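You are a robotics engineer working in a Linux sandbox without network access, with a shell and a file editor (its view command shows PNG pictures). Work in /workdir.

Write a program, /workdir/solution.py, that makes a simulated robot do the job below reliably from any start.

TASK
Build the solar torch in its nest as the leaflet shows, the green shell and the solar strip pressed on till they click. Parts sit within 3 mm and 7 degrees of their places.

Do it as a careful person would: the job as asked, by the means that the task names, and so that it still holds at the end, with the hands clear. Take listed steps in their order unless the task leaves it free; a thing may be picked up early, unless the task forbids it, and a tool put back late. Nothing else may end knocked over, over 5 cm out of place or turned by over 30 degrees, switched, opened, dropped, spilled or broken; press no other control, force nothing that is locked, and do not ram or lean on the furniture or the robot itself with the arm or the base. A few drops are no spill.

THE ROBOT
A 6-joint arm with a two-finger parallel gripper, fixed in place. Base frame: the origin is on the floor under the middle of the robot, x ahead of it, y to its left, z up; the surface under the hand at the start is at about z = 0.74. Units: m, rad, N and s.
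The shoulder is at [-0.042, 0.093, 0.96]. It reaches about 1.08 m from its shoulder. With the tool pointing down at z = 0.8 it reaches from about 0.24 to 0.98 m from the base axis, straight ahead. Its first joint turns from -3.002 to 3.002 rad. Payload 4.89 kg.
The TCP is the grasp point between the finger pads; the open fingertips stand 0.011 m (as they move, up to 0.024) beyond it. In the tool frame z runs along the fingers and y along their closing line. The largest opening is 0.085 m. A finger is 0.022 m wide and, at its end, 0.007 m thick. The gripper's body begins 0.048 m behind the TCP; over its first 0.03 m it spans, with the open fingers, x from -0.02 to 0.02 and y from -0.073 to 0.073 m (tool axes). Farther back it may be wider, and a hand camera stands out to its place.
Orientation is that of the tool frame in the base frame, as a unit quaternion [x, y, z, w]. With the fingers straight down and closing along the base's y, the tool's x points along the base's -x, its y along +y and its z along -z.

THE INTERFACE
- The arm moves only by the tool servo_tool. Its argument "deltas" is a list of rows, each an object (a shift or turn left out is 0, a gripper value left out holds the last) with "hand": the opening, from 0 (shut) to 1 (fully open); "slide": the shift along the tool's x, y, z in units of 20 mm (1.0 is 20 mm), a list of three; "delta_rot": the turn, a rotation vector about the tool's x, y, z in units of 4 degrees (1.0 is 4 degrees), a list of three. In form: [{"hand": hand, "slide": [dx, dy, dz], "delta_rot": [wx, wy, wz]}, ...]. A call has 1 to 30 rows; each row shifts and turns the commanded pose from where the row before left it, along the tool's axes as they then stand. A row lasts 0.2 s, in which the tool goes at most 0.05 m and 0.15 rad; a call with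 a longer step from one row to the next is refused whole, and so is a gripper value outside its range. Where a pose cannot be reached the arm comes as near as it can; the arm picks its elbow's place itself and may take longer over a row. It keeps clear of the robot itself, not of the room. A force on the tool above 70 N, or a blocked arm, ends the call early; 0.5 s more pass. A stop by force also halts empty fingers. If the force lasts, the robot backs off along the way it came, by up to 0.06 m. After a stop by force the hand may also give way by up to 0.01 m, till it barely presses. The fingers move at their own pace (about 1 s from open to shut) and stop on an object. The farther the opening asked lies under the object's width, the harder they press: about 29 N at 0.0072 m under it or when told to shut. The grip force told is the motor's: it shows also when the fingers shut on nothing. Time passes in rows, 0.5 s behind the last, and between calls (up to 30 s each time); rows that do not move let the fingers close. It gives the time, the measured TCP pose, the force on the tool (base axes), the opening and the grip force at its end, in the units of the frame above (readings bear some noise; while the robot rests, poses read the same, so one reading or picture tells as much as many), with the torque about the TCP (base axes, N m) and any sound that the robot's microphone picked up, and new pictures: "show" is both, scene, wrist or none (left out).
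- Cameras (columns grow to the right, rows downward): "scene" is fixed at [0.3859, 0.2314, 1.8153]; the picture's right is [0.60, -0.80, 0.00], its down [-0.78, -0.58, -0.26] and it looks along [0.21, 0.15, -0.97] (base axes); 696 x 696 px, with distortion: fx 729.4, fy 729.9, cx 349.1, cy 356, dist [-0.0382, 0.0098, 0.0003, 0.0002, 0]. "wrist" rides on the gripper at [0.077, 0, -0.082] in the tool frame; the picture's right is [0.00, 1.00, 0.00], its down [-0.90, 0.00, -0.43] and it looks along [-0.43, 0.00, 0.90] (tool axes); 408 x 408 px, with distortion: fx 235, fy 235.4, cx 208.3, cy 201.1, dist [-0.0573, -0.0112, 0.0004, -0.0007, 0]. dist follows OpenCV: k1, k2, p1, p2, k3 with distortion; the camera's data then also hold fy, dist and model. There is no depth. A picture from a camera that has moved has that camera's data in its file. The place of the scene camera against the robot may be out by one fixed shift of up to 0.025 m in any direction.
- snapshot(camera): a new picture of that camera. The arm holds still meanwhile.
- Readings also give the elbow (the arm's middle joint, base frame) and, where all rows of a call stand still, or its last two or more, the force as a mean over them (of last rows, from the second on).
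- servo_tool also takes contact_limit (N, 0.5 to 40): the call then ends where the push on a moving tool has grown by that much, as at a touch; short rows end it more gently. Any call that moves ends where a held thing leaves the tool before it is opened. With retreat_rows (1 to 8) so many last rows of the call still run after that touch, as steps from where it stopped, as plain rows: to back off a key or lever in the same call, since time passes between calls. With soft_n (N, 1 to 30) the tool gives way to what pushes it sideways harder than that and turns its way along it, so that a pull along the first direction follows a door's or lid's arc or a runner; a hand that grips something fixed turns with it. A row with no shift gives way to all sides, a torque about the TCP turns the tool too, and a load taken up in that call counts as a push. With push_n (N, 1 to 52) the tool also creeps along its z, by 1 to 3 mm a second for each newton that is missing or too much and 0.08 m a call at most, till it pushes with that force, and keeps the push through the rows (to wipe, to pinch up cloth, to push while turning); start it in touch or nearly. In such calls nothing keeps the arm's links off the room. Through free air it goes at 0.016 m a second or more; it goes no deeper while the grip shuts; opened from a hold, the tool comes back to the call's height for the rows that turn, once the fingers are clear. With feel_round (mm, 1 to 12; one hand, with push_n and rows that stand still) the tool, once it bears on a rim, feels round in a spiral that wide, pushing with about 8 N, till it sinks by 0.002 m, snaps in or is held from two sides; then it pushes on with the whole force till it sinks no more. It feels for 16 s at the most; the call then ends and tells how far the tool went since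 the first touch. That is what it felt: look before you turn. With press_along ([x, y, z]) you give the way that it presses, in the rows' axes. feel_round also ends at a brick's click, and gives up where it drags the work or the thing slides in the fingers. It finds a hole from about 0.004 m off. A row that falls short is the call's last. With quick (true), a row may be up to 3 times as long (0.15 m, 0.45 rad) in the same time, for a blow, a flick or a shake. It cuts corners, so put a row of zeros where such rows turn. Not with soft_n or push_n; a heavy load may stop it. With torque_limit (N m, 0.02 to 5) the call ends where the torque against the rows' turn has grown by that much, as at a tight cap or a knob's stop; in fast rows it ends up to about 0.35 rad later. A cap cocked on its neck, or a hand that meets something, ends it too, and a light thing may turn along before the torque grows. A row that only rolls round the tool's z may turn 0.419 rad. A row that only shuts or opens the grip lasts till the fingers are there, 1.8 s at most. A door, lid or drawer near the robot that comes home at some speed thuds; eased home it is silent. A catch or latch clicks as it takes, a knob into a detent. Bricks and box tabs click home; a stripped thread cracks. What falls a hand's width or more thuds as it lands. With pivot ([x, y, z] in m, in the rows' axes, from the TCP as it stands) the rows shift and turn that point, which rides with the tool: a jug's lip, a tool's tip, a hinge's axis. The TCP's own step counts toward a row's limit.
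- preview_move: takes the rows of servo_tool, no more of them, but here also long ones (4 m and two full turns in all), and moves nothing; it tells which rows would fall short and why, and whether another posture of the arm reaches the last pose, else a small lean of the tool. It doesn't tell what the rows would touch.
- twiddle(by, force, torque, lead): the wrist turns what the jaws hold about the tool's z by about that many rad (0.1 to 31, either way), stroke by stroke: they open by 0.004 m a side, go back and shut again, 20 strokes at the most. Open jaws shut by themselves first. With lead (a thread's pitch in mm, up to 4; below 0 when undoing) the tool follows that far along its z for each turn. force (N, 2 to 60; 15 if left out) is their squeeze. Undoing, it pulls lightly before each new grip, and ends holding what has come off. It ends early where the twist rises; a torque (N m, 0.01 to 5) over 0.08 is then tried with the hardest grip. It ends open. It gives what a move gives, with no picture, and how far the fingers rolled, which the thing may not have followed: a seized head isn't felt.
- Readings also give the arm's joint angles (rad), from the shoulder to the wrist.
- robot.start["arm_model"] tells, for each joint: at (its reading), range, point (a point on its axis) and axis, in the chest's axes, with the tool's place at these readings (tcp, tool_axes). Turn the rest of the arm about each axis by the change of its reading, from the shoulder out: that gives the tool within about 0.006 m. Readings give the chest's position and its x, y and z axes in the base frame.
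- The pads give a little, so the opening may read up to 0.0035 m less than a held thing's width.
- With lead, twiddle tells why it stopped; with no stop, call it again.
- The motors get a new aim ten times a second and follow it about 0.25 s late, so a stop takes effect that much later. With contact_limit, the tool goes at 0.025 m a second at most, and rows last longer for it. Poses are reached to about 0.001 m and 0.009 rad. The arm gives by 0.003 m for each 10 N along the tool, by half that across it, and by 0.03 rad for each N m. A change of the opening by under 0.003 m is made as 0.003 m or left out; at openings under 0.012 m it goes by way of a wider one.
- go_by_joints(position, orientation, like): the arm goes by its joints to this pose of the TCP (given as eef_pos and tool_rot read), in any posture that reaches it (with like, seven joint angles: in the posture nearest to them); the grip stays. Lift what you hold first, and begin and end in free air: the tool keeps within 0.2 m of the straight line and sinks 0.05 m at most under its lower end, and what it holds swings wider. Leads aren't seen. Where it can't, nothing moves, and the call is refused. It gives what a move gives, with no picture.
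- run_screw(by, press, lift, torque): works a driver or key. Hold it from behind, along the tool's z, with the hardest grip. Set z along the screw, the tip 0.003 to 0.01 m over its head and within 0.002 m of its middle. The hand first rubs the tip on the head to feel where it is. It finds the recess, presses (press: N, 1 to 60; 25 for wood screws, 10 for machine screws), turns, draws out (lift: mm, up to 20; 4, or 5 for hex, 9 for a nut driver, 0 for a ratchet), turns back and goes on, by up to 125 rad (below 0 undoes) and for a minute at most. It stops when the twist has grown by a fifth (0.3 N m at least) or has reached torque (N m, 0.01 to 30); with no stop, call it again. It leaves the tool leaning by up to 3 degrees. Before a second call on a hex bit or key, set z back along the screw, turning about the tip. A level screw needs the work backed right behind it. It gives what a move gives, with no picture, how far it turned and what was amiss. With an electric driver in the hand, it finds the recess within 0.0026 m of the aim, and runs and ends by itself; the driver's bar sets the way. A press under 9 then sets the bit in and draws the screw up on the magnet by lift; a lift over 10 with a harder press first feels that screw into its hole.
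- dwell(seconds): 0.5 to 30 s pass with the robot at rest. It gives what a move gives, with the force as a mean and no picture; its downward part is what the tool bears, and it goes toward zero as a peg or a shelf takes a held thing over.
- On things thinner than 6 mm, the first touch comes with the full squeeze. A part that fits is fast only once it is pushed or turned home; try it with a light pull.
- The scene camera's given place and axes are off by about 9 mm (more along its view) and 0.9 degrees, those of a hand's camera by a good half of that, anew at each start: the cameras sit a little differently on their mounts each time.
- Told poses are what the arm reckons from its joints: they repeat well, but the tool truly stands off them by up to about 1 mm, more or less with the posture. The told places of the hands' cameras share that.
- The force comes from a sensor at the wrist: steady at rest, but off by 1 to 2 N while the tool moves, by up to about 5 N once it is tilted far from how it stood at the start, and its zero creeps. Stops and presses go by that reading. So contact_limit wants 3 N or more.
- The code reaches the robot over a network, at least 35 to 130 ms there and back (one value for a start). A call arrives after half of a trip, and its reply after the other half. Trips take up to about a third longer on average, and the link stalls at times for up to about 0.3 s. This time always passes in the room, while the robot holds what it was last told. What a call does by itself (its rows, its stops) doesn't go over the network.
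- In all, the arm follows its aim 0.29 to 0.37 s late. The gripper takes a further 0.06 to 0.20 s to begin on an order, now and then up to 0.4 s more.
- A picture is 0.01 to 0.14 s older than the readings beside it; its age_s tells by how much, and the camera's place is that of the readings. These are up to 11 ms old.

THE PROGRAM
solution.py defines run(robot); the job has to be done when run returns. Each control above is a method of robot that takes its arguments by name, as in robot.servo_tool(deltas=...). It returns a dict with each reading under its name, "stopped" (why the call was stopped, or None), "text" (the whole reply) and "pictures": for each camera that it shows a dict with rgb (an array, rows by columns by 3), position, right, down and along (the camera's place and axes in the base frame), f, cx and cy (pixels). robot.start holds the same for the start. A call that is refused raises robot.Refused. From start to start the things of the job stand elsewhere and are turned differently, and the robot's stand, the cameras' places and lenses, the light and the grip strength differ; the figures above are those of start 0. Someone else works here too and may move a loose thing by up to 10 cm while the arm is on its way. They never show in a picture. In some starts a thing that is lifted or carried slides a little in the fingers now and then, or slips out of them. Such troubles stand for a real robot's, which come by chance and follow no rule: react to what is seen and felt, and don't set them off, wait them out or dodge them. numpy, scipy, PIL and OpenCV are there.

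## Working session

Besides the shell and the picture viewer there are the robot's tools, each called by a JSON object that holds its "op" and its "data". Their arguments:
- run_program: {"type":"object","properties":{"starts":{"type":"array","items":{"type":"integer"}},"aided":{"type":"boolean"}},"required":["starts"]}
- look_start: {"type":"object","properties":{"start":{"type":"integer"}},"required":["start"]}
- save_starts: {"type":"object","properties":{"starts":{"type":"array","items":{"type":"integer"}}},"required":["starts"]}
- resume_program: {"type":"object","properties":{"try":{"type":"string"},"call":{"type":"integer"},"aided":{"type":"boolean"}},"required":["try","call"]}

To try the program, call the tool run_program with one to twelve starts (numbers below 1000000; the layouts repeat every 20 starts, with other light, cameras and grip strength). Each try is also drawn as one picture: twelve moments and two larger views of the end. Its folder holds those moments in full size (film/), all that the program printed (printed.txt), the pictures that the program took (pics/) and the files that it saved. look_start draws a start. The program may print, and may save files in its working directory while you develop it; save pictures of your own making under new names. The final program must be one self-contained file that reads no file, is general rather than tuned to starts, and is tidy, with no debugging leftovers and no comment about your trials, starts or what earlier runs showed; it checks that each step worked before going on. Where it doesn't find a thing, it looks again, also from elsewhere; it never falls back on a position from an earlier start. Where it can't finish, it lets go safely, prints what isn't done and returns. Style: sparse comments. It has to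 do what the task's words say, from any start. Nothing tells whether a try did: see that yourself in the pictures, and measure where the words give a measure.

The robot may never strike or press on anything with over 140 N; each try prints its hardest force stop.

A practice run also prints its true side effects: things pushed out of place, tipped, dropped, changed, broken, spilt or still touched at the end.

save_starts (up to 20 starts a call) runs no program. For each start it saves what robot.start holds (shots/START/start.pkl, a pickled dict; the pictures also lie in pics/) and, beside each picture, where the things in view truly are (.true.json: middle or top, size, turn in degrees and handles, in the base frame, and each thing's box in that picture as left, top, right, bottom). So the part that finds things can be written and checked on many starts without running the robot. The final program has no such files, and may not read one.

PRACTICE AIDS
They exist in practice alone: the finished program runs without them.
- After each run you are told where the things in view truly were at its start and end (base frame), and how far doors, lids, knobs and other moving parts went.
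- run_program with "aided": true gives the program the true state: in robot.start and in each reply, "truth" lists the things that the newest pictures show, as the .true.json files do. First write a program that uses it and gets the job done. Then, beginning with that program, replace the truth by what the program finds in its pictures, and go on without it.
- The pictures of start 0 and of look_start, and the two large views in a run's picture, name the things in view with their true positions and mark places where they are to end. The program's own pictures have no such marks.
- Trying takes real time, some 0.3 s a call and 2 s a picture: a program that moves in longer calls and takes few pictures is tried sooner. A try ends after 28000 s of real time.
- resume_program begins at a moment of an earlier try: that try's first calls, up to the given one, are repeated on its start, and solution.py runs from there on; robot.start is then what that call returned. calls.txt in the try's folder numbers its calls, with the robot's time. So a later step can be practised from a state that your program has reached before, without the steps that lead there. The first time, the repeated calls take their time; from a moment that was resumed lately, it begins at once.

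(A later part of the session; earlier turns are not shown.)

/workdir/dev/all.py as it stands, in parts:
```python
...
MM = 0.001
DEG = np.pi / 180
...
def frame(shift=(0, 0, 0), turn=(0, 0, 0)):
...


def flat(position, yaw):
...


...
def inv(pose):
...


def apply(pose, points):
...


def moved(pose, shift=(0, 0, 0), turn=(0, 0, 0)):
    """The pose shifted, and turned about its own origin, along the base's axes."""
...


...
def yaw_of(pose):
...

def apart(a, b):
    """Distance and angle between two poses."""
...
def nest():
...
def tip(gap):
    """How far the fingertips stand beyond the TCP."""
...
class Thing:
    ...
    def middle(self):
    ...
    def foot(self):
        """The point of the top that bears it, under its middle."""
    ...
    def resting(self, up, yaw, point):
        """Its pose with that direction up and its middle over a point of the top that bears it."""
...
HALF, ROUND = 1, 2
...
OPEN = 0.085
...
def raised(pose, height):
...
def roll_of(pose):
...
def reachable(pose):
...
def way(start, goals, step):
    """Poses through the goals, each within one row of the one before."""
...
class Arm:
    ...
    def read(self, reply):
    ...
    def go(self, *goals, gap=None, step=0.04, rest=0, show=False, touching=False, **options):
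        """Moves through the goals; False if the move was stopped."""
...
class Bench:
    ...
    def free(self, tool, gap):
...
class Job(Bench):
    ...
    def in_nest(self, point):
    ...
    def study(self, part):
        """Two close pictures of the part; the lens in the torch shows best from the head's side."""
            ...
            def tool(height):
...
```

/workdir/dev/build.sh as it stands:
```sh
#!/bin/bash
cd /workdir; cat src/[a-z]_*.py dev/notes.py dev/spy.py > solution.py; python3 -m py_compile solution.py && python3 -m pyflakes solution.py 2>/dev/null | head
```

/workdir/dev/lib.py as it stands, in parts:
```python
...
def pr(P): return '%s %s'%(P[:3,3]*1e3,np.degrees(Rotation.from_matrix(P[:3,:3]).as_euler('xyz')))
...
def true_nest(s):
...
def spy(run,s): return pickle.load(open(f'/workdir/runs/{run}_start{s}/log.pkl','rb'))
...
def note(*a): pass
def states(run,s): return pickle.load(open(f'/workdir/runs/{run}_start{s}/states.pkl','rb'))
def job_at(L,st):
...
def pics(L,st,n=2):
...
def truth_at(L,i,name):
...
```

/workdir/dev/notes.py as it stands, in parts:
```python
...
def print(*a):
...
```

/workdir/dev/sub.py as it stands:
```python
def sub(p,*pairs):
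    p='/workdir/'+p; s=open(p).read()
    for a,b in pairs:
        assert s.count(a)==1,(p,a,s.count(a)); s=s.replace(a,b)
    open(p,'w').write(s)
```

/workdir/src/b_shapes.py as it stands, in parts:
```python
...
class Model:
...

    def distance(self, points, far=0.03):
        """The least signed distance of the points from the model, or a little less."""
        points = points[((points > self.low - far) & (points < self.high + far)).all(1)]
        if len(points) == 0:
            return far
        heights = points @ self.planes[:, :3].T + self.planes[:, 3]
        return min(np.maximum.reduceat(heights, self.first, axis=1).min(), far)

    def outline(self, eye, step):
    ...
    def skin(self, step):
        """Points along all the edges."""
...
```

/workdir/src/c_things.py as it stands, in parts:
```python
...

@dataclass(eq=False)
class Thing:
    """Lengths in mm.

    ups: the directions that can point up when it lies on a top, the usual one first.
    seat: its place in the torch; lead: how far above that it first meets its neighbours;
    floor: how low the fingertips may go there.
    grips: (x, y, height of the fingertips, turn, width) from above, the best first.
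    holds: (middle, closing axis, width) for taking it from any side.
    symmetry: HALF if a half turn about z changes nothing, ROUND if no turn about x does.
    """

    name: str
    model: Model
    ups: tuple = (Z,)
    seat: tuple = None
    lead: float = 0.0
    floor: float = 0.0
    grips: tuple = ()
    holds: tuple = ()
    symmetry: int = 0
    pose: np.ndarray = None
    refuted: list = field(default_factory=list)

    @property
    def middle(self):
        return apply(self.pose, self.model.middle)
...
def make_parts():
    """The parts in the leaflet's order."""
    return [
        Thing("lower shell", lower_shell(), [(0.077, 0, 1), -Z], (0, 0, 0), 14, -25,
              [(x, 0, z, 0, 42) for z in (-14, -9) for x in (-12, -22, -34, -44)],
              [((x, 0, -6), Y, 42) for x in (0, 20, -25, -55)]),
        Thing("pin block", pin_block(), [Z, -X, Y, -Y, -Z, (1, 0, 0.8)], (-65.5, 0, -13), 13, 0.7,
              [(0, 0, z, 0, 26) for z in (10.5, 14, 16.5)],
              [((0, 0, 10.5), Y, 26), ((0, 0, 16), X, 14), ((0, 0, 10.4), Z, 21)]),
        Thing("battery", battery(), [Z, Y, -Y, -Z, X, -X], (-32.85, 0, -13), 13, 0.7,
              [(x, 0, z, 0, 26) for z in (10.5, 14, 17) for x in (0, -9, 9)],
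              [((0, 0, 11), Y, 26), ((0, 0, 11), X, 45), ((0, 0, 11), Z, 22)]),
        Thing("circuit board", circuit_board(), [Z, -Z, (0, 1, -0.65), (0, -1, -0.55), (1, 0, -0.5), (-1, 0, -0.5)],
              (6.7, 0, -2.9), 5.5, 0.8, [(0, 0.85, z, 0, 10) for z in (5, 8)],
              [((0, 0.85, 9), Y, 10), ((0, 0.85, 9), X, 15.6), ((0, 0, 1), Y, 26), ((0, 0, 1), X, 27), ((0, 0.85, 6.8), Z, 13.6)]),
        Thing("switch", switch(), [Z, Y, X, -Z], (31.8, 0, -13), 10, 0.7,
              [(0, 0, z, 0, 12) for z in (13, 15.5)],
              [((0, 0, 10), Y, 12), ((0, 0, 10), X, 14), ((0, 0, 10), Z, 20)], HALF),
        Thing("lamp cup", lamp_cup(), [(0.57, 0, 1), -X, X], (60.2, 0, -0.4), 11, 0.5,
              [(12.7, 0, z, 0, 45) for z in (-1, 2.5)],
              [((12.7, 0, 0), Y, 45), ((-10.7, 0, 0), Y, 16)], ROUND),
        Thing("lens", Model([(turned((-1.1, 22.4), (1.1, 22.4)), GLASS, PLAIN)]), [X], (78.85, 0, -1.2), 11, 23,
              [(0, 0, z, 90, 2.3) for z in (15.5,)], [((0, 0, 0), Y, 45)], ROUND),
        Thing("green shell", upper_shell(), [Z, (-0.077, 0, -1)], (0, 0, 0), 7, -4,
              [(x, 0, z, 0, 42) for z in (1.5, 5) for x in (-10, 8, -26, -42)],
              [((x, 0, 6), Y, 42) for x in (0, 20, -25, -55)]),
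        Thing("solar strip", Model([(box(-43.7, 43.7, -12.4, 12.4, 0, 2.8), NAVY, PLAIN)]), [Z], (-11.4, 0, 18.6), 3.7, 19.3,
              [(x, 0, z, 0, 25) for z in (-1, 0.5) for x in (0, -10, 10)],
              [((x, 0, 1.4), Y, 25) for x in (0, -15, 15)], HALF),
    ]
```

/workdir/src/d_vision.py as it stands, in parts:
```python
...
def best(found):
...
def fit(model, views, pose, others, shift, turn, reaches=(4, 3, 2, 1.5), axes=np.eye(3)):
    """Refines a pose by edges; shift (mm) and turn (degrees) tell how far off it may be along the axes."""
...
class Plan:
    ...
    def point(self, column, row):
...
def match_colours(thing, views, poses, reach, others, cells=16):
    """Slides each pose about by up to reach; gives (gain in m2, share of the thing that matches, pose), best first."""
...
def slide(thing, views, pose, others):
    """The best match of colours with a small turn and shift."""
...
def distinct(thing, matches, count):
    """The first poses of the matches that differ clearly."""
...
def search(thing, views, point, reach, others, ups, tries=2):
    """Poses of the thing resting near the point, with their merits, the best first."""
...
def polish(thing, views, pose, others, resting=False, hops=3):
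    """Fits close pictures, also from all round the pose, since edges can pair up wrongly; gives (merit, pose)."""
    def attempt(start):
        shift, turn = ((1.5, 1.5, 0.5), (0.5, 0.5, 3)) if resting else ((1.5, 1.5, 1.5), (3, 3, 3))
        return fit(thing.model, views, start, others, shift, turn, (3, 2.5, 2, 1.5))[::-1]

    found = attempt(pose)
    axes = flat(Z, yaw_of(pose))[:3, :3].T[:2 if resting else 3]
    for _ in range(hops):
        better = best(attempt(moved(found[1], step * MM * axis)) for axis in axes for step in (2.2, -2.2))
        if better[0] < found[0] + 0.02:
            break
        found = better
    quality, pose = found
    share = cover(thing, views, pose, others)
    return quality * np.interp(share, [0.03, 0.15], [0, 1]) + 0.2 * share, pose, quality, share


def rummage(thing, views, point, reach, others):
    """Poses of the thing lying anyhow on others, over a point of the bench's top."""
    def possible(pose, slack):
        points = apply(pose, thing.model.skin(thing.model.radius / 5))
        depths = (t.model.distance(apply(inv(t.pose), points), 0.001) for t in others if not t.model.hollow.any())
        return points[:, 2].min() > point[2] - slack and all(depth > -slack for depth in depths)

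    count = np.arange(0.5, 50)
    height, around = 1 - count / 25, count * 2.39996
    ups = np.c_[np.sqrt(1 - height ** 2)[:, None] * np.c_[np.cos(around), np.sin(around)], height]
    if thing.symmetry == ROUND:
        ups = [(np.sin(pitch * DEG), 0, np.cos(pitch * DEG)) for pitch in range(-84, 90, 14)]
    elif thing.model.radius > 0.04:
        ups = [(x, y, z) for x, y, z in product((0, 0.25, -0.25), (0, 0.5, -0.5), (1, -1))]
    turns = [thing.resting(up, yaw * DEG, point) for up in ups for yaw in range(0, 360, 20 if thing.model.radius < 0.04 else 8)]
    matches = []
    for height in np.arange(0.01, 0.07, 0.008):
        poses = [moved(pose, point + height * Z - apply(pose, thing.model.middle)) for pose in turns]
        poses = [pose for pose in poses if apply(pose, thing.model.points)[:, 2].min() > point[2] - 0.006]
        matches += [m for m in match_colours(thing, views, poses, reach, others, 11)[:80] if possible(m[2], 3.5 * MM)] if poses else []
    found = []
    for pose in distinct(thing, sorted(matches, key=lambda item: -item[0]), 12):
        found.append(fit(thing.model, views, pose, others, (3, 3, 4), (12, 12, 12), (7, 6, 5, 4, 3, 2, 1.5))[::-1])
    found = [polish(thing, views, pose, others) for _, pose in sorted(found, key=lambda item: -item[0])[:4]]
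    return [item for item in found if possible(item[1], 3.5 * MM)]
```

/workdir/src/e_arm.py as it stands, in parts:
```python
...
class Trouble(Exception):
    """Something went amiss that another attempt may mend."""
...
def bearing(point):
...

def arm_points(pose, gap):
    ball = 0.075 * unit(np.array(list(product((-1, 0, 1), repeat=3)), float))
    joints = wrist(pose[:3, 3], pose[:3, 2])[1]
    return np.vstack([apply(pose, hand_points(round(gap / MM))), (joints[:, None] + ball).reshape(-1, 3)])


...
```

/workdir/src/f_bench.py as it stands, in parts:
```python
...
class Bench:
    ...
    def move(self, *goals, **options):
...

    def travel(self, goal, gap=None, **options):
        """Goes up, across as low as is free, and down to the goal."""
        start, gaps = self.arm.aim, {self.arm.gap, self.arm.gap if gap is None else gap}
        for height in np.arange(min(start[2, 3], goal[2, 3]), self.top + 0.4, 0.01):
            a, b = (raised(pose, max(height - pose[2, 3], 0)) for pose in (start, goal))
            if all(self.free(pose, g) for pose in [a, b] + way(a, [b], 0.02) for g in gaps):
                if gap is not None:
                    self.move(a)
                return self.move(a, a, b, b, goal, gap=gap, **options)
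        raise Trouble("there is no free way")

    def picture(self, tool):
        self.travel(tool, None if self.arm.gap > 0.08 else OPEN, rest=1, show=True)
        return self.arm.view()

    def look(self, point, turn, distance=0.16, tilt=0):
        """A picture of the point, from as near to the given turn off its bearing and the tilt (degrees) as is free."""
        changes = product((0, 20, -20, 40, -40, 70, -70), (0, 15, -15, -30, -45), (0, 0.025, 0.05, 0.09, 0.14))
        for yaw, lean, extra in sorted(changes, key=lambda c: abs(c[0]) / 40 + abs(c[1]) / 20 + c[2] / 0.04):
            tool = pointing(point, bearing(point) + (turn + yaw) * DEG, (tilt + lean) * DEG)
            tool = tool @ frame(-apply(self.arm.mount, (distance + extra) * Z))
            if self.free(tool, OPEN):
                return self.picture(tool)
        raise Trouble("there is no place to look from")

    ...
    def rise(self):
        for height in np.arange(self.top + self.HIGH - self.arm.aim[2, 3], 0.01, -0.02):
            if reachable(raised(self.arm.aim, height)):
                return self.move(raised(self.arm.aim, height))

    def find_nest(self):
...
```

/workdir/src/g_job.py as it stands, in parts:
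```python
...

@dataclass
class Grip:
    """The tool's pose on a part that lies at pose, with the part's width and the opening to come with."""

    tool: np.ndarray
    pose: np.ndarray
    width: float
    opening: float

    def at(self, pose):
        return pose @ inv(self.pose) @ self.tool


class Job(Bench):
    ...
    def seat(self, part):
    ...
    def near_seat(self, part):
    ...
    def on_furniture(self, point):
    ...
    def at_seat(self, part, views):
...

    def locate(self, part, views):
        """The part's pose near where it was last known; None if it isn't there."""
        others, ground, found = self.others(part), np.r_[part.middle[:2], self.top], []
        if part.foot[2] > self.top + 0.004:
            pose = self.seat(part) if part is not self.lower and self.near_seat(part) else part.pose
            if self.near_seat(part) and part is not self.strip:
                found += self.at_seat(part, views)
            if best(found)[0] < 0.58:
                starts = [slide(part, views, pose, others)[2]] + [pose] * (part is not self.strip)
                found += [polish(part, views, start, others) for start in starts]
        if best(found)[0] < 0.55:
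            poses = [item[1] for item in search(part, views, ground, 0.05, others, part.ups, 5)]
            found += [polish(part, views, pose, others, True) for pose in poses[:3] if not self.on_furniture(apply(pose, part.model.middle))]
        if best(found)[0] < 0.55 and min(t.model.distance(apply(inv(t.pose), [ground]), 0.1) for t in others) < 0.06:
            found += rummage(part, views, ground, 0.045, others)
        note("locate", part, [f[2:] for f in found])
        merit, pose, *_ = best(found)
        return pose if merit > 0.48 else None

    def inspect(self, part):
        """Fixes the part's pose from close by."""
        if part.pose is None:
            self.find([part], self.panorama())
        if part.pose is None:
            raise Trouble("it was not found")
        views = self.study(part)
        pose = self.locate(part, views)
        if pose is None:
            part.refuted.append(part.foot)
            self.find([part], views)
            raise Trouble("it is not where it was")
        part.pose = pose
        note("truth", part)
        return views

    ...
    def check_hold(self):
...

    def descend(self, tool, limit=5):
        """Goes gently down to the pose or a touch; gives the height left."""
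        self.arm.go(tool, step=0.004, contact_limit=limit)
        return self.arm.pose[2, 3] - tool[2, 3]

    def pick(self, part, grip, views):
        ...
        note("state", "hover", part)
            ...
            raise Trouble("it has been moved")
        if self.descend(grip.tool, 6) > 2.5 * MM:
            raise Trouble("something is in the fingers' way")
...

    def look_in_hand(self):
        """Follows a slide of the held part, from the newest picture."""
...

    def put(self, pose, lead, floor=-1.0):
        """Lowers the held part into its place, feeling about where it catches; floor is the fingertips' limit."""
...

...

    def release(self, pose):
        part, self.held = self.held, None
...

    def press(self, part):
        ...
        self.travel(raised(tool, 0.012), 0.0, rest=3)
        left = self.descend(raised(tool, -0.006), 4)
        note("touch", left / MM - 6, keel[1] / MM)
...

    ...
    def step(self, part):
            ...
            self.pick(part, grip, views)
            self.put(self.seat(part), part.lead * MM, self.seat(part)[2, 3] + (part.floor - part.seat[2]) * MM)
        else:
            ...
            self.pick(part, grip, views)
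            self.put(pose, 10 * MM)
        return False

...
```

```bash
cd /workdir; sed -n '/^143 /,$p' runs/016_start18/notes.txt | cut -c1-170 | sed -n 4,16p; cat > dev/t_off.py <<'EOF'
import sys,re; from lib import *
name=sys.argv[1]
for d in sorted(sum((glob.glob(f'/workdir/runs/{r}_start*') for r in sys.argv[2:]),[])):
    run,s=d[14:17],d.split('start')[-1]; L=spy(run,s); N=open(d+'/notes.txt').read().splitlines(); Ns=true_nest(int(s))
    for st in states(run,s):
        if st['tag']!='hand' or st['part']!=name: continue
        j=job_at(L,st); p=j.by[name]; t=truth_at(L,st['at'],name); sh=truth_at(L,st['at'],'lower shell'); R=flat(Z,round(yaw_of(j.nest.pose)/DEG/45)*45*DEG)[:3,:3]
        if not j.in_nest(np.array(t['centre'])): continue
        v=pics(L,st,1)[0]; P=v.tool@st['in_hand']
        dn=[x for x in N if ' down '+name in x and int(x.split()[0])>st['at']][:1]; of=[x for x in N if 'truth '+name in x and int(x.split()[0])>st['at']+2][:1]
        print(d[14:],'true rel shell',((np.array(t['centre'])-sh['centre'])@R/MM)[:2].round(1),'est rel shell',((apply(P,p.model.middle)-j.lower.middle)@R/MM)[:2].round(1),'shell err',((j.lower.middle-sh['centre'])@R/MM)[:2].round(1),dn and dn[0].split(']',1)[1][:40],of and of[0].split('tilt')[-1])
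EOF
python3 dev/t_off.py "lamp cup" 011 015 016
```

```text
145 t433 hover lamp cup 0.737 0.706 [-0.26 -0.04 0.003]
147 t438 gripped lamp cup 39.60 [-0.54 0.00 0.238] 59.00
149 t442 in hand lamp cup 0.564 0.564
149 t442 slid [-0.00 -0. 0.052] [-0. 0.227 0.]
149 t442 truth lamp cup err [0.94 0.115 1.47] yaw -86 tilt 2/90
151 t444 down lamp cup [0 0] 4.31 2.81 [0.423 -0.61 -4.29] False
156 t457 torch [0.658 0.721 0.706 0.718] [-0.39 0.046 0.001] [2.20 -0.01 -0.39]
156 t457 locate lamp cup [[0.313 0.478] [0.329 0.5] [0.337 0.513] [0.417 0.516] [0.397 0.517] [0.456 0.552] [0.342 0.541] [0.344 0.415]]
156 t457 truth lamp cup err [7.44 3.25 -6.71] yaw -157 tilt 3/116
156 t457 off seat lamp cup [6.34 2.59 -6.04] [-0. 3.38 -0.66]
156 t457 >>> lamp cup: there is no way to take it
159 t472 torch [0.37 0.708 0.694 0.708] [-0.44 0.149 0.02] [2.01 -0.04 -0.46]
159 t472 locate lamp cup [[0.432 0.526] [0.422 0.529] [0.416 0.53] [0.338 0.515] [0.372 0.396]]
011_start4 true rel shell [59.4 -1.4] est rel shell [59.7 -2. ] shell err [ 1.2 -0.2]  2.86 2.63 [0.533 -0.00 -2.86] False  3/90
015_start10 true rel shell [58.7 -2.1] est rel shell [59.3 -3. ] shell err [ 0.4 -0.1]  2.24 2.25 [0.172 -0.25 -2.25] False  3/90
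015_start12 true rel shell [59.4 -1.4] est rel shell [59.9 -1.1] shell err [-0.1 -0.6]  2.07 2.23 [0.343 0.117 -2.06] False  2/90
015_start2 true rel shell [57. -2.] est rel shell [60.3 -2.3] shell err [-1.7  1.5]  -0.82 -2.52 [-0.53 -0.16 0.82] False  4/124
015_start2 true rel shell [56. -4.] est rel shell [60.1 -2.3] shell err [-1.1  0.6]  3.16 3.03 [1.04 0.366 -3.18] False  4/121
015_start5 true rel shell [59.4 -2.8] est rel shell [59.5 -2.4] shell err [ 0.1 -0.4]  2.66 2.81 [0.169 -0.12 -2.67] False  3/91
015_start6 true rel shell [59.4 -1.4] est rel shell [59.9 -2.6] shell err [-0.4  1.1]  2.06 2.11 [0.137 -0.08 -2.07] False  3/91
015_start7 true rel shell [59.  3.] est rel shell [60.2  2.7] shell err [-0.7 -0.4]  2.18 2.02 [-0.23 -0.53 -2.22] False  4/91
015_start8 true rel shell [56.6 -1.4] est rel shell [60.1 -2.2] shell err [-0.4  0.5]  -1.51 -3.07 [-0.12 -0.21 1.50] False  5/117
015_start9 true rel shell [59.4 -1.4] est rel shell [59.6 -1.1] shell err [ 0.4 -0. ]  2.99 2.35 [-0.53 0.258 -2.98] False  3/91
016_start11 true rel shell [59.4 -0. ] est rel shell [59.9 -0.5] shell err [-0.3  0.9]  1.79 1.37 [0.315 -0.02 -1.78] False  1/91
016_start13 true rel shell [59.  0.] est rel shell [59.6 -0.9] shell err [-0.4  0.6]  2.85 2.61 [0.075 -0.37 -2.84] False  3/91
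016_start14 true rel shell [60.  0.] est rel shell [60.  -0.4] shell err [-0.   0.8]  1.88 1.03 [0.034 -0.28 -1.87] False  3/91
016_start15 true rel shell [60. -0.] est rel shell [60.3 -0.2] shell err [-0.5 -0.3]  2.46 2.07 [0.07 0.184 -2.46] False  3/91
016_start16 true rel shell [60.1 -0.7] est rel shell [59.8 -1.2] shell err [0.4 0.3]  1.69 1.63 [-0.20 -0.06 -1.70] False  3/91
016_start17 true rel shell [59.4  0. ] est rel shell [59.8 -0.7] shell err [1.4 0.4]  2.77 2.49 [-0.02 -0.42 -2.75] False  3/91
016_start18 true rel shell [59. -1.] est rel shell [59.3 -1.2] shell err [0.7 0.3]  4.10 2.75 [0.085 -0.27 -4.09] False  9/109
016_start18 true rel shell [56. -1.] est rel shell [59.7 -0.2] shell err [ 0.6 -0.7]  -0.98 -3.60 [-0.86 -0.43 0.96] False  11/123
016_start18 true rel shell [58.  0.] est rel shell [60.  -0.2] shell err [-1.1  0.3]  4.31 2.81 [0.423 -0.61 -4.29] False  3/116
016_start19 true rel shell [59. -0.] est rel shell [59.8 -0.9] shell err [-0.2  0.3]  2.70 2.63 [-0.10 -0.08 -2.71] False  2/90
```

```bash
cd /workdir; cat > dev/t_down.py <<'EOF'
import sys,re; from lib import *
out={}
for d in sorted(sum((glob.glob(f'/workdir/runs/{r}_start*') for r in sys.argv[1:]),[])):
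    run,s=d[14:17],d.split('start')[-1]; L=spy(run,s); N=open(d+'/notes.txt').read().splitlines()
    for x in N:
        m=re.match(r'(\d+) t\d+ down ([a-z ]+) \[(.*?)\] (\S+) (\S+)',x)
        if m and float(m.group(5))>-100:
            i=int(m.group(1)); f=np.array(L[i][2]['ft_force'])-L[i-1][2]['ft_force']
            out.setdefault(m.group(2),[]).append('%s:%.1f/%.1f/%.1f%s'%(s,float(m.group(4)),float(m.group(5)),f[2],'*' if L[i][2]['stopped'] else ''))
for k,v in out.items(): print(k,' '.join(v))
EOF
python3 dev/t_down.py 015 016
```

```text
lower shell 10:0.1/-10.6/6.3 12:0.2/-11.4/7.5 2:0.5/-10.6/7.0 5:0.6/-10.5/6.7 6:8.8/-10.3/-0.9* 6:8.0/-10.3/0.5* 6:7.2/-10.3/1.2* 6:7.8/-10.3/1.4* 6:7.9/-10.3/0.9* 6:8.0/-10.3/1.3* 6:7.0/-10.3/1.3* 6:8.0/-10.3/1.3* 6:7.0/-10.3/1.4* 6:0.1/-11.0/5.5 7:0.0/-11.1/5.8 8:0.3/-11.6/4.4 9:0.3/-11.2/1.9* 11:0.7/-10.7/7.4 13:0.3/-11.0/1.1* 14:0.3/-11.2/3.7 15:0.4/-11.1/6.1 16:0.7/-11.0/6.3 17:0.0/-11.6/4.0 18:-0.4/-11.2/3.5 19:0.4/-11.3/0.9*
pin block 10:3.1/3.1/0.5 12:3.0/3.4/-0.3 2:3.4/3.5/0.3 5:3.9/4.1/0.0 6:3.5/3.9/0.4 7:3.4/4.0/0.7 8:4.2/4.6/0.5 9:3.1/3.1/0.6 11:3.6/3.6/0.3 13:3.1/3.1/0.4 14:3.6/3.8/1.1 15:4.4/3.7/-0.2 16:3.9/3.2/0.7 17:4.2/4.1/-0.2 18:3.0/3.0/0.7 19:3.6/3.3/0.2
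battery 10:2.9/3.0/0.5 12:3.4/3.8/0.1 2:3.7/3.8/0.0 5:3.5/3.8/-0.8 6:4.1/4.1/-0.1 7:3.6/3.4/0.3 8:3.0/2.8/0.1 9:2.5/2.6/-0.1 11:3.6/3.6/-0.2 13:3.4/3.8/-0.8 14:2.5/2.6/1.0 15:9.9/4.6/-0.7* 15:4.5/4.6/0.0 16:2.9/2.7/0.3 17:4.1/4.5/1.1 18:3.7/3.6/0.8 19:3.1/4.0/0.9
circuit board 10:2.0/-0.1/0.7* 12:0.9/0.1/3.8 2:0.4/-0.8/1.9 5:0.3/-1.9/0.8* 6:1.1/-0.3/3.3 7:1.0/-1.0/1.4* 8:-0.7/-2.1/4.3 9:1.4/-0.1/2.8 11:0.5/-2.9/0.8* 13:0.3/-1.1/3.1 14:1.8/-0.5/0.6* 15:-0.3/-1.6/4.1 16:-0.9/-2.3/2.2 17:-0.4/-1.9/2.6 18:1.1/0.2/2.6 19:0.9/0.0/3.2
switch 10:0.7/0.8/-0.9 12:-0.1/0.6/0.9 2:0.8/0.7/0.1 5:0.9/0.6/1.3 6:0.4/1.0/-0.1 7:1.0/1.0/0.4 8:0.9/0.6/2.1 9:1.3/0.9/-0.6 11:0.0/-1.6/4.5 13:-0.1/-0.3/0.0 14:0.8/0.7/0.4 15:0.3/0.4/-0.8 16:0.3/0.5/0.1 17:0.3/0.7/0.3 18:0.5/0.6/0.5 19:0.6/0.9/0.7
lamp cup 10:2.2/2.2/0.3 12:2.1/2.2/-0.3 2:-0.8/-2.5/2.8 2:3.2/3.0/1.9 5:2.7/2.8/0.5 6:2.1/2.1/-0.2 7:2.2/2.0/0.1 8:-1.5/-3.1/2.5 9:3.0/2.4/-0.4 11:1.8/1.4/0.0 13:2.9/2.6/-0.3 14:1.9/1.0/1.2 15:2.5/2.1/0.2 16:1.7/1.6/1.1 17:2.8/2.5/-0.5 18:4.1/2.8/2.8 18:-1.0/-3.6/3.3 18:4.3/2.8/3.2 19:2.7/2.6/-0.5
lens 10:8.9/9.3/0.5 12:8.8/8.6/-0.3 2:13.8/9.0/-4.4* 2:14.9/9.1/-0.4* 2:14.1/9.1/-2.0* 2:14.2/9.0/-0.4* 2:14.9/9.1/-1.7* 2:15.0/9.0/-1.9* 2:14.9/9.1/-1.6* 2:15.4/9.2/0.5* 2:15.1/9.0/-0.1* 5:9.1/8.5/0.1 6:8.3/8.4/-0.2 7:8.9/8.9/-0.7 9:8.8/9.5/-0.2 11:8.6/9.0/0.3 13:8.9/8.6/-0.3 14:9.0/8.2/0.4 15:9.0/8.1/0.4 16:8.3/8.2/-0.3 17:8.9/8.9/0.3 19:9.0/8.7/-0.6
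green shell 10:-0.8/-11.1/4.1 12:1.0/-4.9/0.6* 5:0.9/-5.5/1.4* 6:-0.5/-7.9/4.4 7:1.3/-5.2/1.8* 9:1.1/-5.7/0.7* 11:1.7/-5.0/0.4* 13:-0.2/-7.1/1.1* 14:1.3/-5.9/1.1* 15:1.3/-5.5/0.8* 16:1.7/-5.9/1.5* 17:1.3/-5.8/0.6* 19:1.4/-5.9/1.5*
solar strip 10:4.2/4.0/0.1 12:3.6/3.4/-0.1 5:4.6/4.4/0.1 6:5.8/5.2/2.5 7:2.9/2.6/0.3 9:4.4/4.4/-0.9 11:2.2/1.5/0.5 13:2.8/2.1/0.4 14:2.4/2.2/-0.1 15:1.9/1.2/0.1 16:1.0/0.7/1.4 17:3.1/2.3/2.6 19:1.9/1.6/0.8
```

```bash
cd /workdir; grep -E "^(3[6-9]|4[0-3]) " runs/016_start14/notes.txt | cut -c1-140; cat > /tmp/a.py <<'EOF'
import sys; sys.path.insert(0,'/workdir/dev')
import lib; from lib import *
L=spy('016',14); S=[s for s in states('016',14) if s['at']<43]
st=dict(S[-1]); st['at']=43; j=job_at(L,st); p=j.by['battery']; print(pr(p.pose),pr(j.arm.aim),roll_of(j.arm.aim))
def pic(tool):
    start=j.arm.aim; print('goal',pr(tool),roll_of(tool))
    for h in np.arange(min(start[2,3],tool[2,3]),j.top+.4,.03):
        a,b=(raised(q,max(h-q[2,3],0)) for q in (start,tool)); W=[a,b]+way(a,[b],.02)
        print('%.2f'%h,''.join('.' if j.free(q,OPEN) else 'c' if reachable(q) else 'r' for q in W))
    raise Trouble
j.picture=pic
try: j.study(p)
except Trouble: pass
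EOF
python3 /tmp/a.py
```

```text
36 t134 in hand pin block 0.66 0.66
36 t134 slid [0.021 -0.00 -0.81] [0. 0.145 -0.]
36 t134 truth pin block err [0.122 0.478 0.714] yaw 0 tilt 0/1
38 t136 down pin block [0 0] 3.61 3.84 [-0.41 -0.21 -3.61] False
43 t149 torch [0.533 0.82 0.83 0.83] [-0.02 0.782 0.023] [-0.48 0.006 0.324]
43 t149 locate pin block [[0.86 0.412] [0.86 0.409] [0.87 0.408]]
43 t149 truth pin block err [0.466 0.275 0.221] yaw -0 tilt 0/0
43 t149 off seat pin block [-0.42 -0.24 0.00] [-0.06 -0.35 -0.36]
43 t149 >>> battery: there is no free way
[582.41 820.04 739.86] [   0.     -0.03 -113.34] [198.4 596.9 838.2] [ 179.86   -0.08 -147.37] 0.5530046707031177
goal [574.98 814.78 816.31] [ 180.    15.  -127.5] -0.04952162089265138
0.82 ..................ccccc.
0.85 ...................ccc..
0.88 .r.....................r
0.91 .r.....................r
0.94 .r....................rr
0.97 .r....................rr
1.00 .r...................rrr
1.03 .r...................rrr
1.06 .r..................rrrr
1.09 .r.................rrrrr
1.12 .r................rrrrrr
```

```bash
cd /workdir; cat > /tmp/e.py <<'EOF'
import sys; sys.path.insert(0,'/workdir/dev')
from sub import sub
sub('src/e_arm.py',
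('''def arm_points(pose, gap):''','''def lifted(pose, height):
    """The pose raised to that height, and drawn in where the arm would not reach it there."""
    high, inward = raised(pose, max(height - pose[2, 3], 0)), -flat(Z, bearing(pose[:3, 3]))[:3, 0]
    poses = (moved(high, share * (high[2, 3] - pose[2, 3]) * inward) for share in np.arange(0, 0.7, 0.1))
    return next(filter(reachable, poses), high)


def arm_points(pose, gap):'''))
s=open('/workdir/src/f_bench.py').read()
a=s.index('    def travel(self'); b=s.index('    def picture(self')
s=s[:a]+'''    def route(self, goal, gap):
        """The ends of the lowest free way across to over the goal, or None."""
        start, gaps = self.arm.aim, {self.arm.gap, self.arm.gap if gap is None else gap}
        for height in np.arange(min(start[2, 3], goal[2, 3]), self.top + 0.4, 0.01):
            a, b = lifted(start, height), lifted(goal, height)
            if all(self.free(pose, g) for pose in [a, b] + way(a, [b], 0.02) for g in gaps):
                return a, b
        return None

    def travel(self, goal, gap=None, **options):
        """Goes up, across and down to the goal."""
        ends = self.route(goal, gap)
        if not ends:
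            raise Trouble("there is no free way")
        a, b = ends
        if gap is not None:
            self.move(a)
        self.move(a, a, b, b, goal, gap=gap, **options)

'''+s[b:]
s=s.replace("            if self.free(tool, OPEN):\n","            if self.free(tool, OPEN) and self.route(tool, OPEN):\n")
s=s.replace('''        for height in np.arange(self.top + self.HIGH - self.arm.aim[2, 3], 0.01, -0.02):
            if reachable(raised(self.arm.aim, height)):
                return self.move(raised(self.arm.aim, height))
''','''        for height in np.arange(self.top + self.HIGH, self.arm.aim[2, 3] + 0.01, -0.02):
            if reachable(lifted(self.arm.aim, height)):
                return self.move(lifted(self.arm.aim, height))
''')
open('/workdir/src/f_bench.py','w').write(s)
sub('src/b_shapes.py',
('''        points = points[((points > self.low - far) & (points < self.high + far)).all(1)]
        if len(points) == 0:
            return far
        heights = points @ self.planes[:, :3].T + self.planes[:, 3]
        return min(np.maximum.reduceat(heights, self.first, axis=1).min(), far)
''','''        return self.distances(points[((points > self.low - far) & (points < self.high + far)).all(1)]).min(initial=far)
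'''),
('''    def distance(self, points, far=0.03):
        """The least signed distance of the points from the model, or a little less."""
''','''    def distances(self, points):
        """The signed distances of the points from the model, or a little less."""
        return np.maximum.reduceat(points @ self.planes[:, :3].T + self.planes[:, 3], self.first, axis=1).min(1)

    def distance(self, points, far=0.03):
'''))
s=open('/workdir/src/d_vision.py').read()
a=s.index('def rummage(')
s=s[:a]+'''def possible(thing, pose, others, top):
    """Whether the thing could lie so without cutting into the bench's top or another thing."""
    points = apply(pose, thing.model.skin(thing.model.radius / 5))
    for other in others:
        local = apply(inv(other.pose), points)
        if other.model.hollow.any():
            depths = other.model.distances(local[local[:, 2] < -5 * MM])
            if depths.min(initial=0) < -2.5 * MM and depths.max() > 0:
                return False
        elif other.model.distance(local, 0.001) < -3.5 * MM:
            return False
    return points[:, 2].min() > top - 3.5 * MM


def rummage(thing, views, point, reach, others):
    """Poses of the thing lying anyhow on others, over a point of the bench's top."""
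    count = np.arange(0.5, 50)
    height, around = 1 - count / 25, count * 2.39996
    ups = np.c_[np.sqrt(1 - height ** 2)[:, None] * np.c_[np.cos(around), np.sin(around)], height]
    if thing.symmetry == ROUND:
        ups = [(np.sin(pitch * DEG), 0, np.cos(pitch * DEG)) for pitch in range(-84, 90, 14)]
    elif thing.model.radius > 0.04:
        ups = [(x, y, z) for x, y, z in product((0, 0.25, -0.25), (0, 0.5, -0.5), (1, -1))]
    turns = [thing.resting(up, yaw * DEG, point) for up in ups for yaw in range(0, 360, 20 if thing.model.radius < 0.04 else 8)]
    matches = []
    for height in np.arange(0.01, 0.07, 0.008):
        poses = [moved(pose, point + height * Z - apply(pose, thing.model.middle)) for pose in turns]
        poses = [pose for pose in poses if apply(pose, thing.model.points)[:, 2].min() > point[2] - 0.006]
        if poses:
            matches += [m for m in match_colours(thing, views, poses, reach, others, 11)[:80] if possible(thing, m[2], others, point[2])]
    return distinct(thing, sorted(matches, key=lambda item: -item[0]), 12)


def shortlist(thing, views, poses, others):
    """Fits rough poses in all six ways, and polishes the best few."""
    found = [fit(thing.model, views, pose, others, (3, 3, 4), (12, 12, 12), (7, 6, 5, 4, 3, 2, 1.5))[::-1] for pose in poses]
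    return [polish(thing, views, pose, others) for _, pose in sorted(found, key=lambda item: -item[0])[:4]]
'''
s=s.replace('''        shift, turn = ((1.5, 1.5, 0.5), (0.5, 0.5, 3)) if resting else ((1.5, 1.5, 1.5), (3, 3, 3))
        return fit(thing.model, views, start, others, shift, turn, (3, 2.5, 2, 1.5))[::-1]

    found = attempt(pose)
    axes = flat(Z, yaw_of(pose))[:3, :3].T[:2 if resting else 3]
''','''        return fit(thing.model, views, start, others, shift, turn, (3, 2.5, 2, 1.5), axes)[::-1]

    axes, thin = flat(Z, yaw_of(pose))[:3, :3], thing.model.high[2] < 3 * MM
    shift, turn = ((1.5, 1.5, 0.5), (0.5, 0.5, 3)) if resting else ((1.5, 1.5, 1.5), (3, 3, 3))
    turn = np.multiply(turn, (0.02 if thin else 1, 1, 1))
    found = attempt(pose)
''').replace('''for axis in axes for step''','''for axis in axes.T[:3 - resting] for step''')
open('/workdir/src/d_vision.py','w').write(s)
s=open('/workdir/src/g_job.py').read()
a=s.index('    def locate(self'); b=s.index('    def inspect(self')
s=s[:a]+'''    def locate(self, part, views):
        """The part's pose near where it was last known; None if it isn't there."""
        others, ground = self.others(part), np.r_[part.middle[:2], self.top]
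        put_in = self.near_seat(part) and part is not self.lower
        pose, found = self.seat(part) if put_in else part.pose, []

        def add(items):
            found.extend(item for item in items if part is self.lower or possible(part, item[1], others, self.top))

        if self.near_seat(part) and part is not self.strip:
            found += self.at_seat(part, views)
        if best(found)[0] < 0.58 and part.foot[2] > self.top + 0.004:
            starts = [slide(part, views, pose, others)[2]] + [pose] * (part is not self.strip)
            add(polish(part, views, start, others) for start in starts)
        if best(found)[0] < 0.58 and self.in_nest(ground) and part.model.radius < 0.04:
            centre = frame(part.model.middle)
            tipped = [pose @ centre @ frame(2 * MM * Z, (a * DEG, b * DEG, 0)) @ inv(centre) for a, b in product((0, 20, -20), range(-36, 37, 12))]
            add(shortlist(part, views, tipped, others))
        if best(found)[0] < 0.58:
            poses = [item[1] for item in search(part, views, ground, 0.05, others, part.ups, 5)]
            add(polish(part, views, pose, others, True) for pose in poses[:3] if not self.on_furniture(apply(pose, part.model.middle)))
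        if best(found)[0] < 0.58 and min(t.model.distance(apply(inv(t.pose), [ground]), 0.1) for t in others) < 0.06:
            add(shortlist(part, views, rummage(part, views, ground, 0.045, others), others))
        note("locate", part, [f[2:] for f in found])
        merit, pose, *_ = best(found)
        return pose if merit > (0.56 if self.in_nest(ground) else 0.48) else None

'''+s[b:]
open('/workdir/src/g_job.py','w').write(s)
EOF
python3 /tmp/e.py; (python3 dev/t_loc.py bad 016/18 015/2 016/17 016/13 016/11 016/14 > /tmp/l1.txt 2>&1 &  python3 dev/t_loc.py bad 015/8 015/7 015/10 016/15 016/16 016/19 011/4 > /tmp/l2.txt 2>&1; wait); cat /tmp/l1.txt /tmp/l2.txt | grep -v "lower s ok" | cut -c1-200
```

```text
016/18 77 switch ok  [ 0.04 -0.32  1.4 ] -0 0 0.52/0.45 0.42/0.42 0.20/0.46 1s
016/18 105 lamp cu BAD  [ 2.83 -0.47 -2.23] 5 -10 0.27/0.46 0.30/0.46 0.31/0.50 0.46/0.54 0.50/0.52 2s
016/18 118 lamp cu ok  [ 0.39 -0.44  0.87] 2 1 0.28/0.46 0.26/0.47 0.24/0.49 0.35/0.51 0.36/0.50 0.74/0.46 0.74/0.46 0.74/0.46 0.74/0.46 5s
016/18 121 lamp cu BAD  none 0.41/0.49 0.40/0.43 0.31/0.39 0.31/0.41 13s
016/18 124 lamp cu ok  [ 0.43 -0.31  0.88] 2 1 0.74/0.45 0.72/0.45 0.33/0.45 0.32/0.38 13s
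016/18 127 lamp cu ok  [ 0.62 -0.31  0.8 ] 2 0 0.75/0.46 0.29/0.41 0.29/0.35 0.30/0.53 11s
016/18 130 lamp cu ok far [ 0.67 -0.06  0.01] 2 -0 0.63/0.28 0.37/0.28 0.36/0.23 0.33/0.24 12s
016/18 156 lamp cu ok  [-0.09 -0.09  1.3 ] 29 0 0.31/0.48 0.33/0.50 0.34/0.51 0.42/0.52 0.40/0.52 0.74/0.47 0.73/0.47 0.73/0.47 0.73/0.47 5s
016/18 159 lamp cu BAD  none 0.43/0.47 0.34/0.42 11s
016/18 162 lamp cu BAD  none 0.43/0.47 0.35/0.41 0.30/0.38 0.32/0.41 14s
016/18 165 lamp cu BAD  none 0.45/0.46 0.35/0.43 0.31/0.38 13s
016/18 168 lamp cu BAD  [1.58 0.58 0.17] 26 -14 0.46/0.49 0.34/0.42 0.31/0.39 0.32/0.39 14s
016/18 171 lamp cu BAD  none 0.36/0.53 0.45/0.49 0.34/0.41 0.32/0.39 0.29/0.39 11s
015/2 117 lamp cu ok  [-1.39  0.61  0.06] 5 -0 0.31/0.47 0.34/0.48 0.34/0.51 0.37/0.53 0.40/0.50 0.84/0.47 0.84/0.47 0.84/0.47 0.84/0.47 6s
016/17 172 solar s BAD  [ 1.94  0.13 -0.82] 0 1 0.82/0.62 1s
016/13 74 switch ok  [0.25 0.31 0.47] 0 0 0.53/0.47 0.37/0.42 0.34/0.47 2s
016/14 95 switch ok  [0.81 0.71 0.71] 0 0 0.50/0.53 0.35/0.50 0.17/0.54 1s
016/14 157 green s ok  [-0.11 -0.03  0.15] 0 -0 0.55/0.62 0.55/0.62 0.54/0.62 0s
015/8 103 switch ok  [-0.39  0.14  0.71] 1 0 0.54/0.54 0.41/0.53 0.18/0.58 2s
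015/8 141 lamp cu ok far none 0.18/0.73 0.16/0.70 0.16/0.71 0.14/0.63 10s
015/7 148 green s ok  [ 0.21 -0.52 -0.16] 1 2 0.54/0.64 0.53/0.64 0.54/0.65 0s
015/7 192 solar s ok far none 0.35/0.65 0.25/0.62 15s
015/10 76 switch ok far none 0.23/0.40 0.18/0.40 0.12/0.12 0.31/0.20 0.26/0.20 0.24/0.21 0.24/0.20 9s
015/10 195 solar s ok far none  15s
011/4 57 battery ok  [-1.01 -0.37 -0.69] 0 1 0.50/0.61 0.46/0.49 0.30/0.52 2s
011/4 88 switch ok far none 0.18/0.00 8s
011/4 179 solar s BAD  [ 1.37 -1.9   0.12] -0 0 0.71/0.58 1s
011/4 188 solar s BAD far [ 1.84 -1.51  3.29] -0 173 0.69/0.62 0.69/0.62 0.41/0.60 18s
```

```bash
cd /workdir; cat > /tmp/a.py <<'EOF'
import sys; sys.path.insert(0,'/workdir/dev')
import lib; from lib import *
import re
res={}
for d in sorted(sum((glob.glob(f'/workdir/runs/{r}_start*') for r in ('011','015','016')),[])):
    run,s=d[14:17],d.split('start')[-1]; L=spy(run,s)
    for st in states(run,s):
        j=job_at(L,st); p=j.by[st['part']]; R=flat(Z,round(yaw_of(j.nest.pose)/DEG/45)*45*DEG)[:3,:3]
        t=truth_at(L,st['at'],p.name); sh=truth_at(L,st['at'],'lower shell')
        if p is j.lower or t is None: continue
        rel=(np.array(t['centre'])-sh['centre'])@R/MM; nom=np.array(p.seat)+p.model.middle/MM
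        if np.abs(rel-nom)[:2].max()>3.2 or (st['tag']=='inspect' and abs((t['tilt']+45)%90-45)>5): continue
        res.setdefault((p.name,st['tag']),[]).append((rel-nom)[0])
for k,v in sorted(res.items()):
    if k[1]!='hover': print(k,len(v),'mean %.2f sd %.2f'%(np.mean(v),np.std(v)))
EOF
python3 /tmp/a.py
```

```text
('battery', 'hand') 23 mean 0.00 sd 0.62
('battery', 'inspect') 22 mean -0.07 sd 0.60
('circuit board', 'hand') 21 mean -0.13 sd 0.58
('circuit board', 'inspect') 22 mean -0.20 sd 0.45
('green shell', 'hand') 14 mean 0.19 sd 0.67
('green shell', 'inspect') 28 mean -0.05 sd 0.26
('lamp cup', 'hand') 17 mean -1.05 sd 0.73
('lamp cup', 'inspect') 14 mean -0.38 sd 0.41
('lens', 'hand') 14 mean -0.26 sd 0.86
('lens', 'inspect') 14 mean -1.03 sd 0.56
('pin block', 'hand') 21 mean -0.06 sd 0.55
('pin block', 'inspect') 21 mean 0.21 sd 0.59
('solar strip', 'hand') 10 mean -0.43 sd 0.51
('solar strip', 'inspect') 27 mean -0.14 sd 0.33
('switch', 'hand') 20 mean -0.09 sd 0.52
('switch', 'inspect') 25 mean -0.26 sd 0.58
```

```bash
cd /workdir; cat > /tmp/e.py <<'EOF'
import sys; sys.path.insert(0,'/workdir/dev')
from sub import sub
s=open('/workdir/src/g_job.py').read()
a=s.index('    def locate(self'); b=s.index('    def inspect(self')
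s=s[:a]+'''    def locate(self, part, views):
        """The part's pose near where it was last known; None if it isn't there."""
        others, ground, seat = self.others(part), np.r_[part.middle[:2], self.top], self.seat(part)
        found = self.at_seat(part, views) if self.near_seat(part) and part is not self.strip else []

        def add(items):
            found.extend(item for item in items if part is self.lower or possible(part, item[1], others, self.top))

        if best(found)[0] < 0.58 and part.foot[2] > self.top + 0.004:
            pose = seat if self.near_seat(part) and part is not self.lower else part.pose
            starts = [slide(part, views, pose, others)[2]] + [pose] * (part is not self.strip)
            add(polish(part, views, start, others) for start in starts)
            if apart(pose, seat)[0] < 0.03 and part.model.radius < 0.04:
                centre, tilts = frame(part.model.middle), product((0, 20, -20), range(-36, 37, 12))
                tipped = [seat @ centre @ frame(2 * MM * Z, (a * DEG, b * DEG, 0)) @ inv(centre) for a, b in tilts]
                add(shortlist(part, views, tipped, others))
        if best(found)[0] < 0.58:
            poses = [item[1] for item in search(part, views, ground, 0.05, others, part.ups, 5)]
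            add(polish(part, views, pose, others, True) for pose in poses[:3] if not self.on_furniture(apply(pose, part.model.middle)))
        if best(found)[0] < 0.58 and min(t.model.distance(apply(inv(t.pose), [ground]), 0.1) for t in others) < 0.06:
            add(shortlist(part, views, rummage(part, views, ground, 0.045, others), others))
        note("locate", part, [f[2:] for f in found])
        merit, pose, *_ = best(found)
        return pose if merit > (0.56 if self.in_nest(ground) else 0.48) else None

'''+s[b:]
a=s.index('    def put(self'); b=s.index('    def release(self')
s=s[:a]+'''    def put(self, pose, way_in):
        """Lowers the held part to the pose, feeling about where it catches."""
        part, lead = self.held, way_in.lead * MM
        self.travel(raised(pose, lead + 0.014) @ inv(self.in_hand), rest=1, show=True)
        for x, y in [(0, 0), (1, 0), (-1, 0), (0, 1), (0, -1), (1, 1), (-1, -1), (1, -1), (-1, 1)]:
            def tool(height, ahead=0.0):
                shift = apply(flat(height * Z, yaw_of(pose)), ((1.3 * x + ahead) * MM, 1.3 * y * MM, 0))
                return moved(pose, shift) @ inv(self.in_hand)

            self.check_hold()
            self.look_in_hand()
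            note("truth", part)
            lowest = max(pose[2, 3] + way_in.floor * MM - apply(tool(0), tip(self.arm.gap) * Z)[2], -2.5 * MM)
            self.move(tool(max(lead, lowest) + 4 * MM), step=0.01)
            dodge = [tool(lowest + 6.5 * MM), tool(lowest + 5 * MM, way_in.ahead)] if way_in.ahead else []
            height = lowest + self.descend(*dodge, tool(lowest, way_in.ahead), limit=8 if part is self.lower else 5)
            self.check_hold()
            note("down", part, (x, y), height / MM, lowest / MM, (inv(tool(0)) @ self.arm.pose)[:3, 3] / MM, bool(self.arm.reply["stopped"]))
            if height < max(way_in.slack * MM, lowest + 1.2 * MM):
                return self.release(pose)
            self.move(raised(self.arm.aim, max(lead - height, 0) + 0.014), step=0.01, rest=2, show=True)
        raise Trouble("it does not go in")

'''+s[b:]
open('/workdir/src/g_job.py','w').write(s)
sub('src/g_job.py',
('''    def descend(self, tool, limit=5):
        """Goes gently down to the pose or a touch; gives the height left."""
        self.arm.go(tool, step=0.004, contact_limit=limit)
        return self.arm.pose[2, 3] - tool[2, 3]
''','''    def descend(self, *tools, limit=5):
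        """Goes gently down through the poses or to a touch; gives the height left."""
        self.arm.go(*tools, step=0.004, contact_limit=limit)
        return self.arm.pose[2, 3] - tools[-1][2, 3]
'''),
('self.descend(grip.tool, 6)','self.descend(grip.tool, limit=6)'),
('self.descend(raised(tool, -0.006), 4)','self.descend(raised(tool, -0.006), limit=4)'),
('self.put(self.seat(part), part.lead * MM, self.seat(part)[2, 3] + (part.floor - part.seat[2]) * MM)','self.put(self.seat(part), part.way_in)'),
('self.put(pose, 10 * MM)','self.put(pose, WayIn(10, 4.8))'))
sub('src/c_things.py',
('''@dataclass(eq=False)
class Thing:''','''@dataclass
class WayIn:
    """Heights in mm over a part's place: where it can first catch, how high it may come to rest, and how low
    the fingertips may go; ahead is a shift towards the head on the last stretch."""

    lead: float
    slack: float
    floor: float = -99.0
    ahead: float = 0.0


@dataclass(eq=False)
class Thing:'''),
('''    seat: its place in the torch; lead: how far above that it first meets its neighbours;
    floor: how low the fingertips may go there.
''','''    seat: its place in the torch, from the middle of the plane where the shells meet.
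'''),
('''    lead: float = 0.0
    floor: float = 0.0
''','''    way_in: WayIn = None
'''),
('(0, 0, 0), 14, -25,','(0, 0, 0), WayIn(14, 5),'),
('(-65.5, 0, -13), 13, 0.7,','(-65.5, 0, -13), WayIn(13, 5.7, 13.7),'),
('(-32.85, 0, -13), 13, 0.7,','(-32.85, 0, -13), WayIn(13, 5.7, 13.7),'),
('(6.7, 0, -2.9), 5.5, 0.8,','(6.7, 0, -2.9), WayIn(5.5, 3.4, 3.7),'),
('(31.8, 0, -13), 10, 0.7,','(31.8, 0, -13), WayIn(10, 4.8, 13.7),'),
('(60.2, 0, -0.4), 11, 0.5,','(60.3, 0, -0.4), WayIn(11, 2.5, 0.9, 1.4),'),
('(78.85, 0, -1.2), 11, 23,','(78.85, 0, -1.2), WayIn(11, 5, 24.2),'),
('(0, 0, 0), 7, -4,','(0, 0, 0), WayIn(7, 3.9, -4),'),
('(-11.4, 0, 18.6), 3.7, 19.3,','(-11.4, 0, 18.6), WayIn(3.7, 2.9, 0.7),'),
('for z in (-1, 0.5) for x','for z in (-1, 0.5, 1.2) for x'))
EOF
python3 /tmp/e.py; grep -n "def seat" -A4 src/g_job.py | head -6; bash dev/build.sh
```

```text
23:    def seat(self, part):
24-        if part is self.lower:
25-            return self.nest.pose @ frame(PARTING * Z)
26-        return (self.green if part is self.strip else self.lower).pose @ frame(np.array(part.seat) * MM)
27-
28:    def seated(self, part):
```

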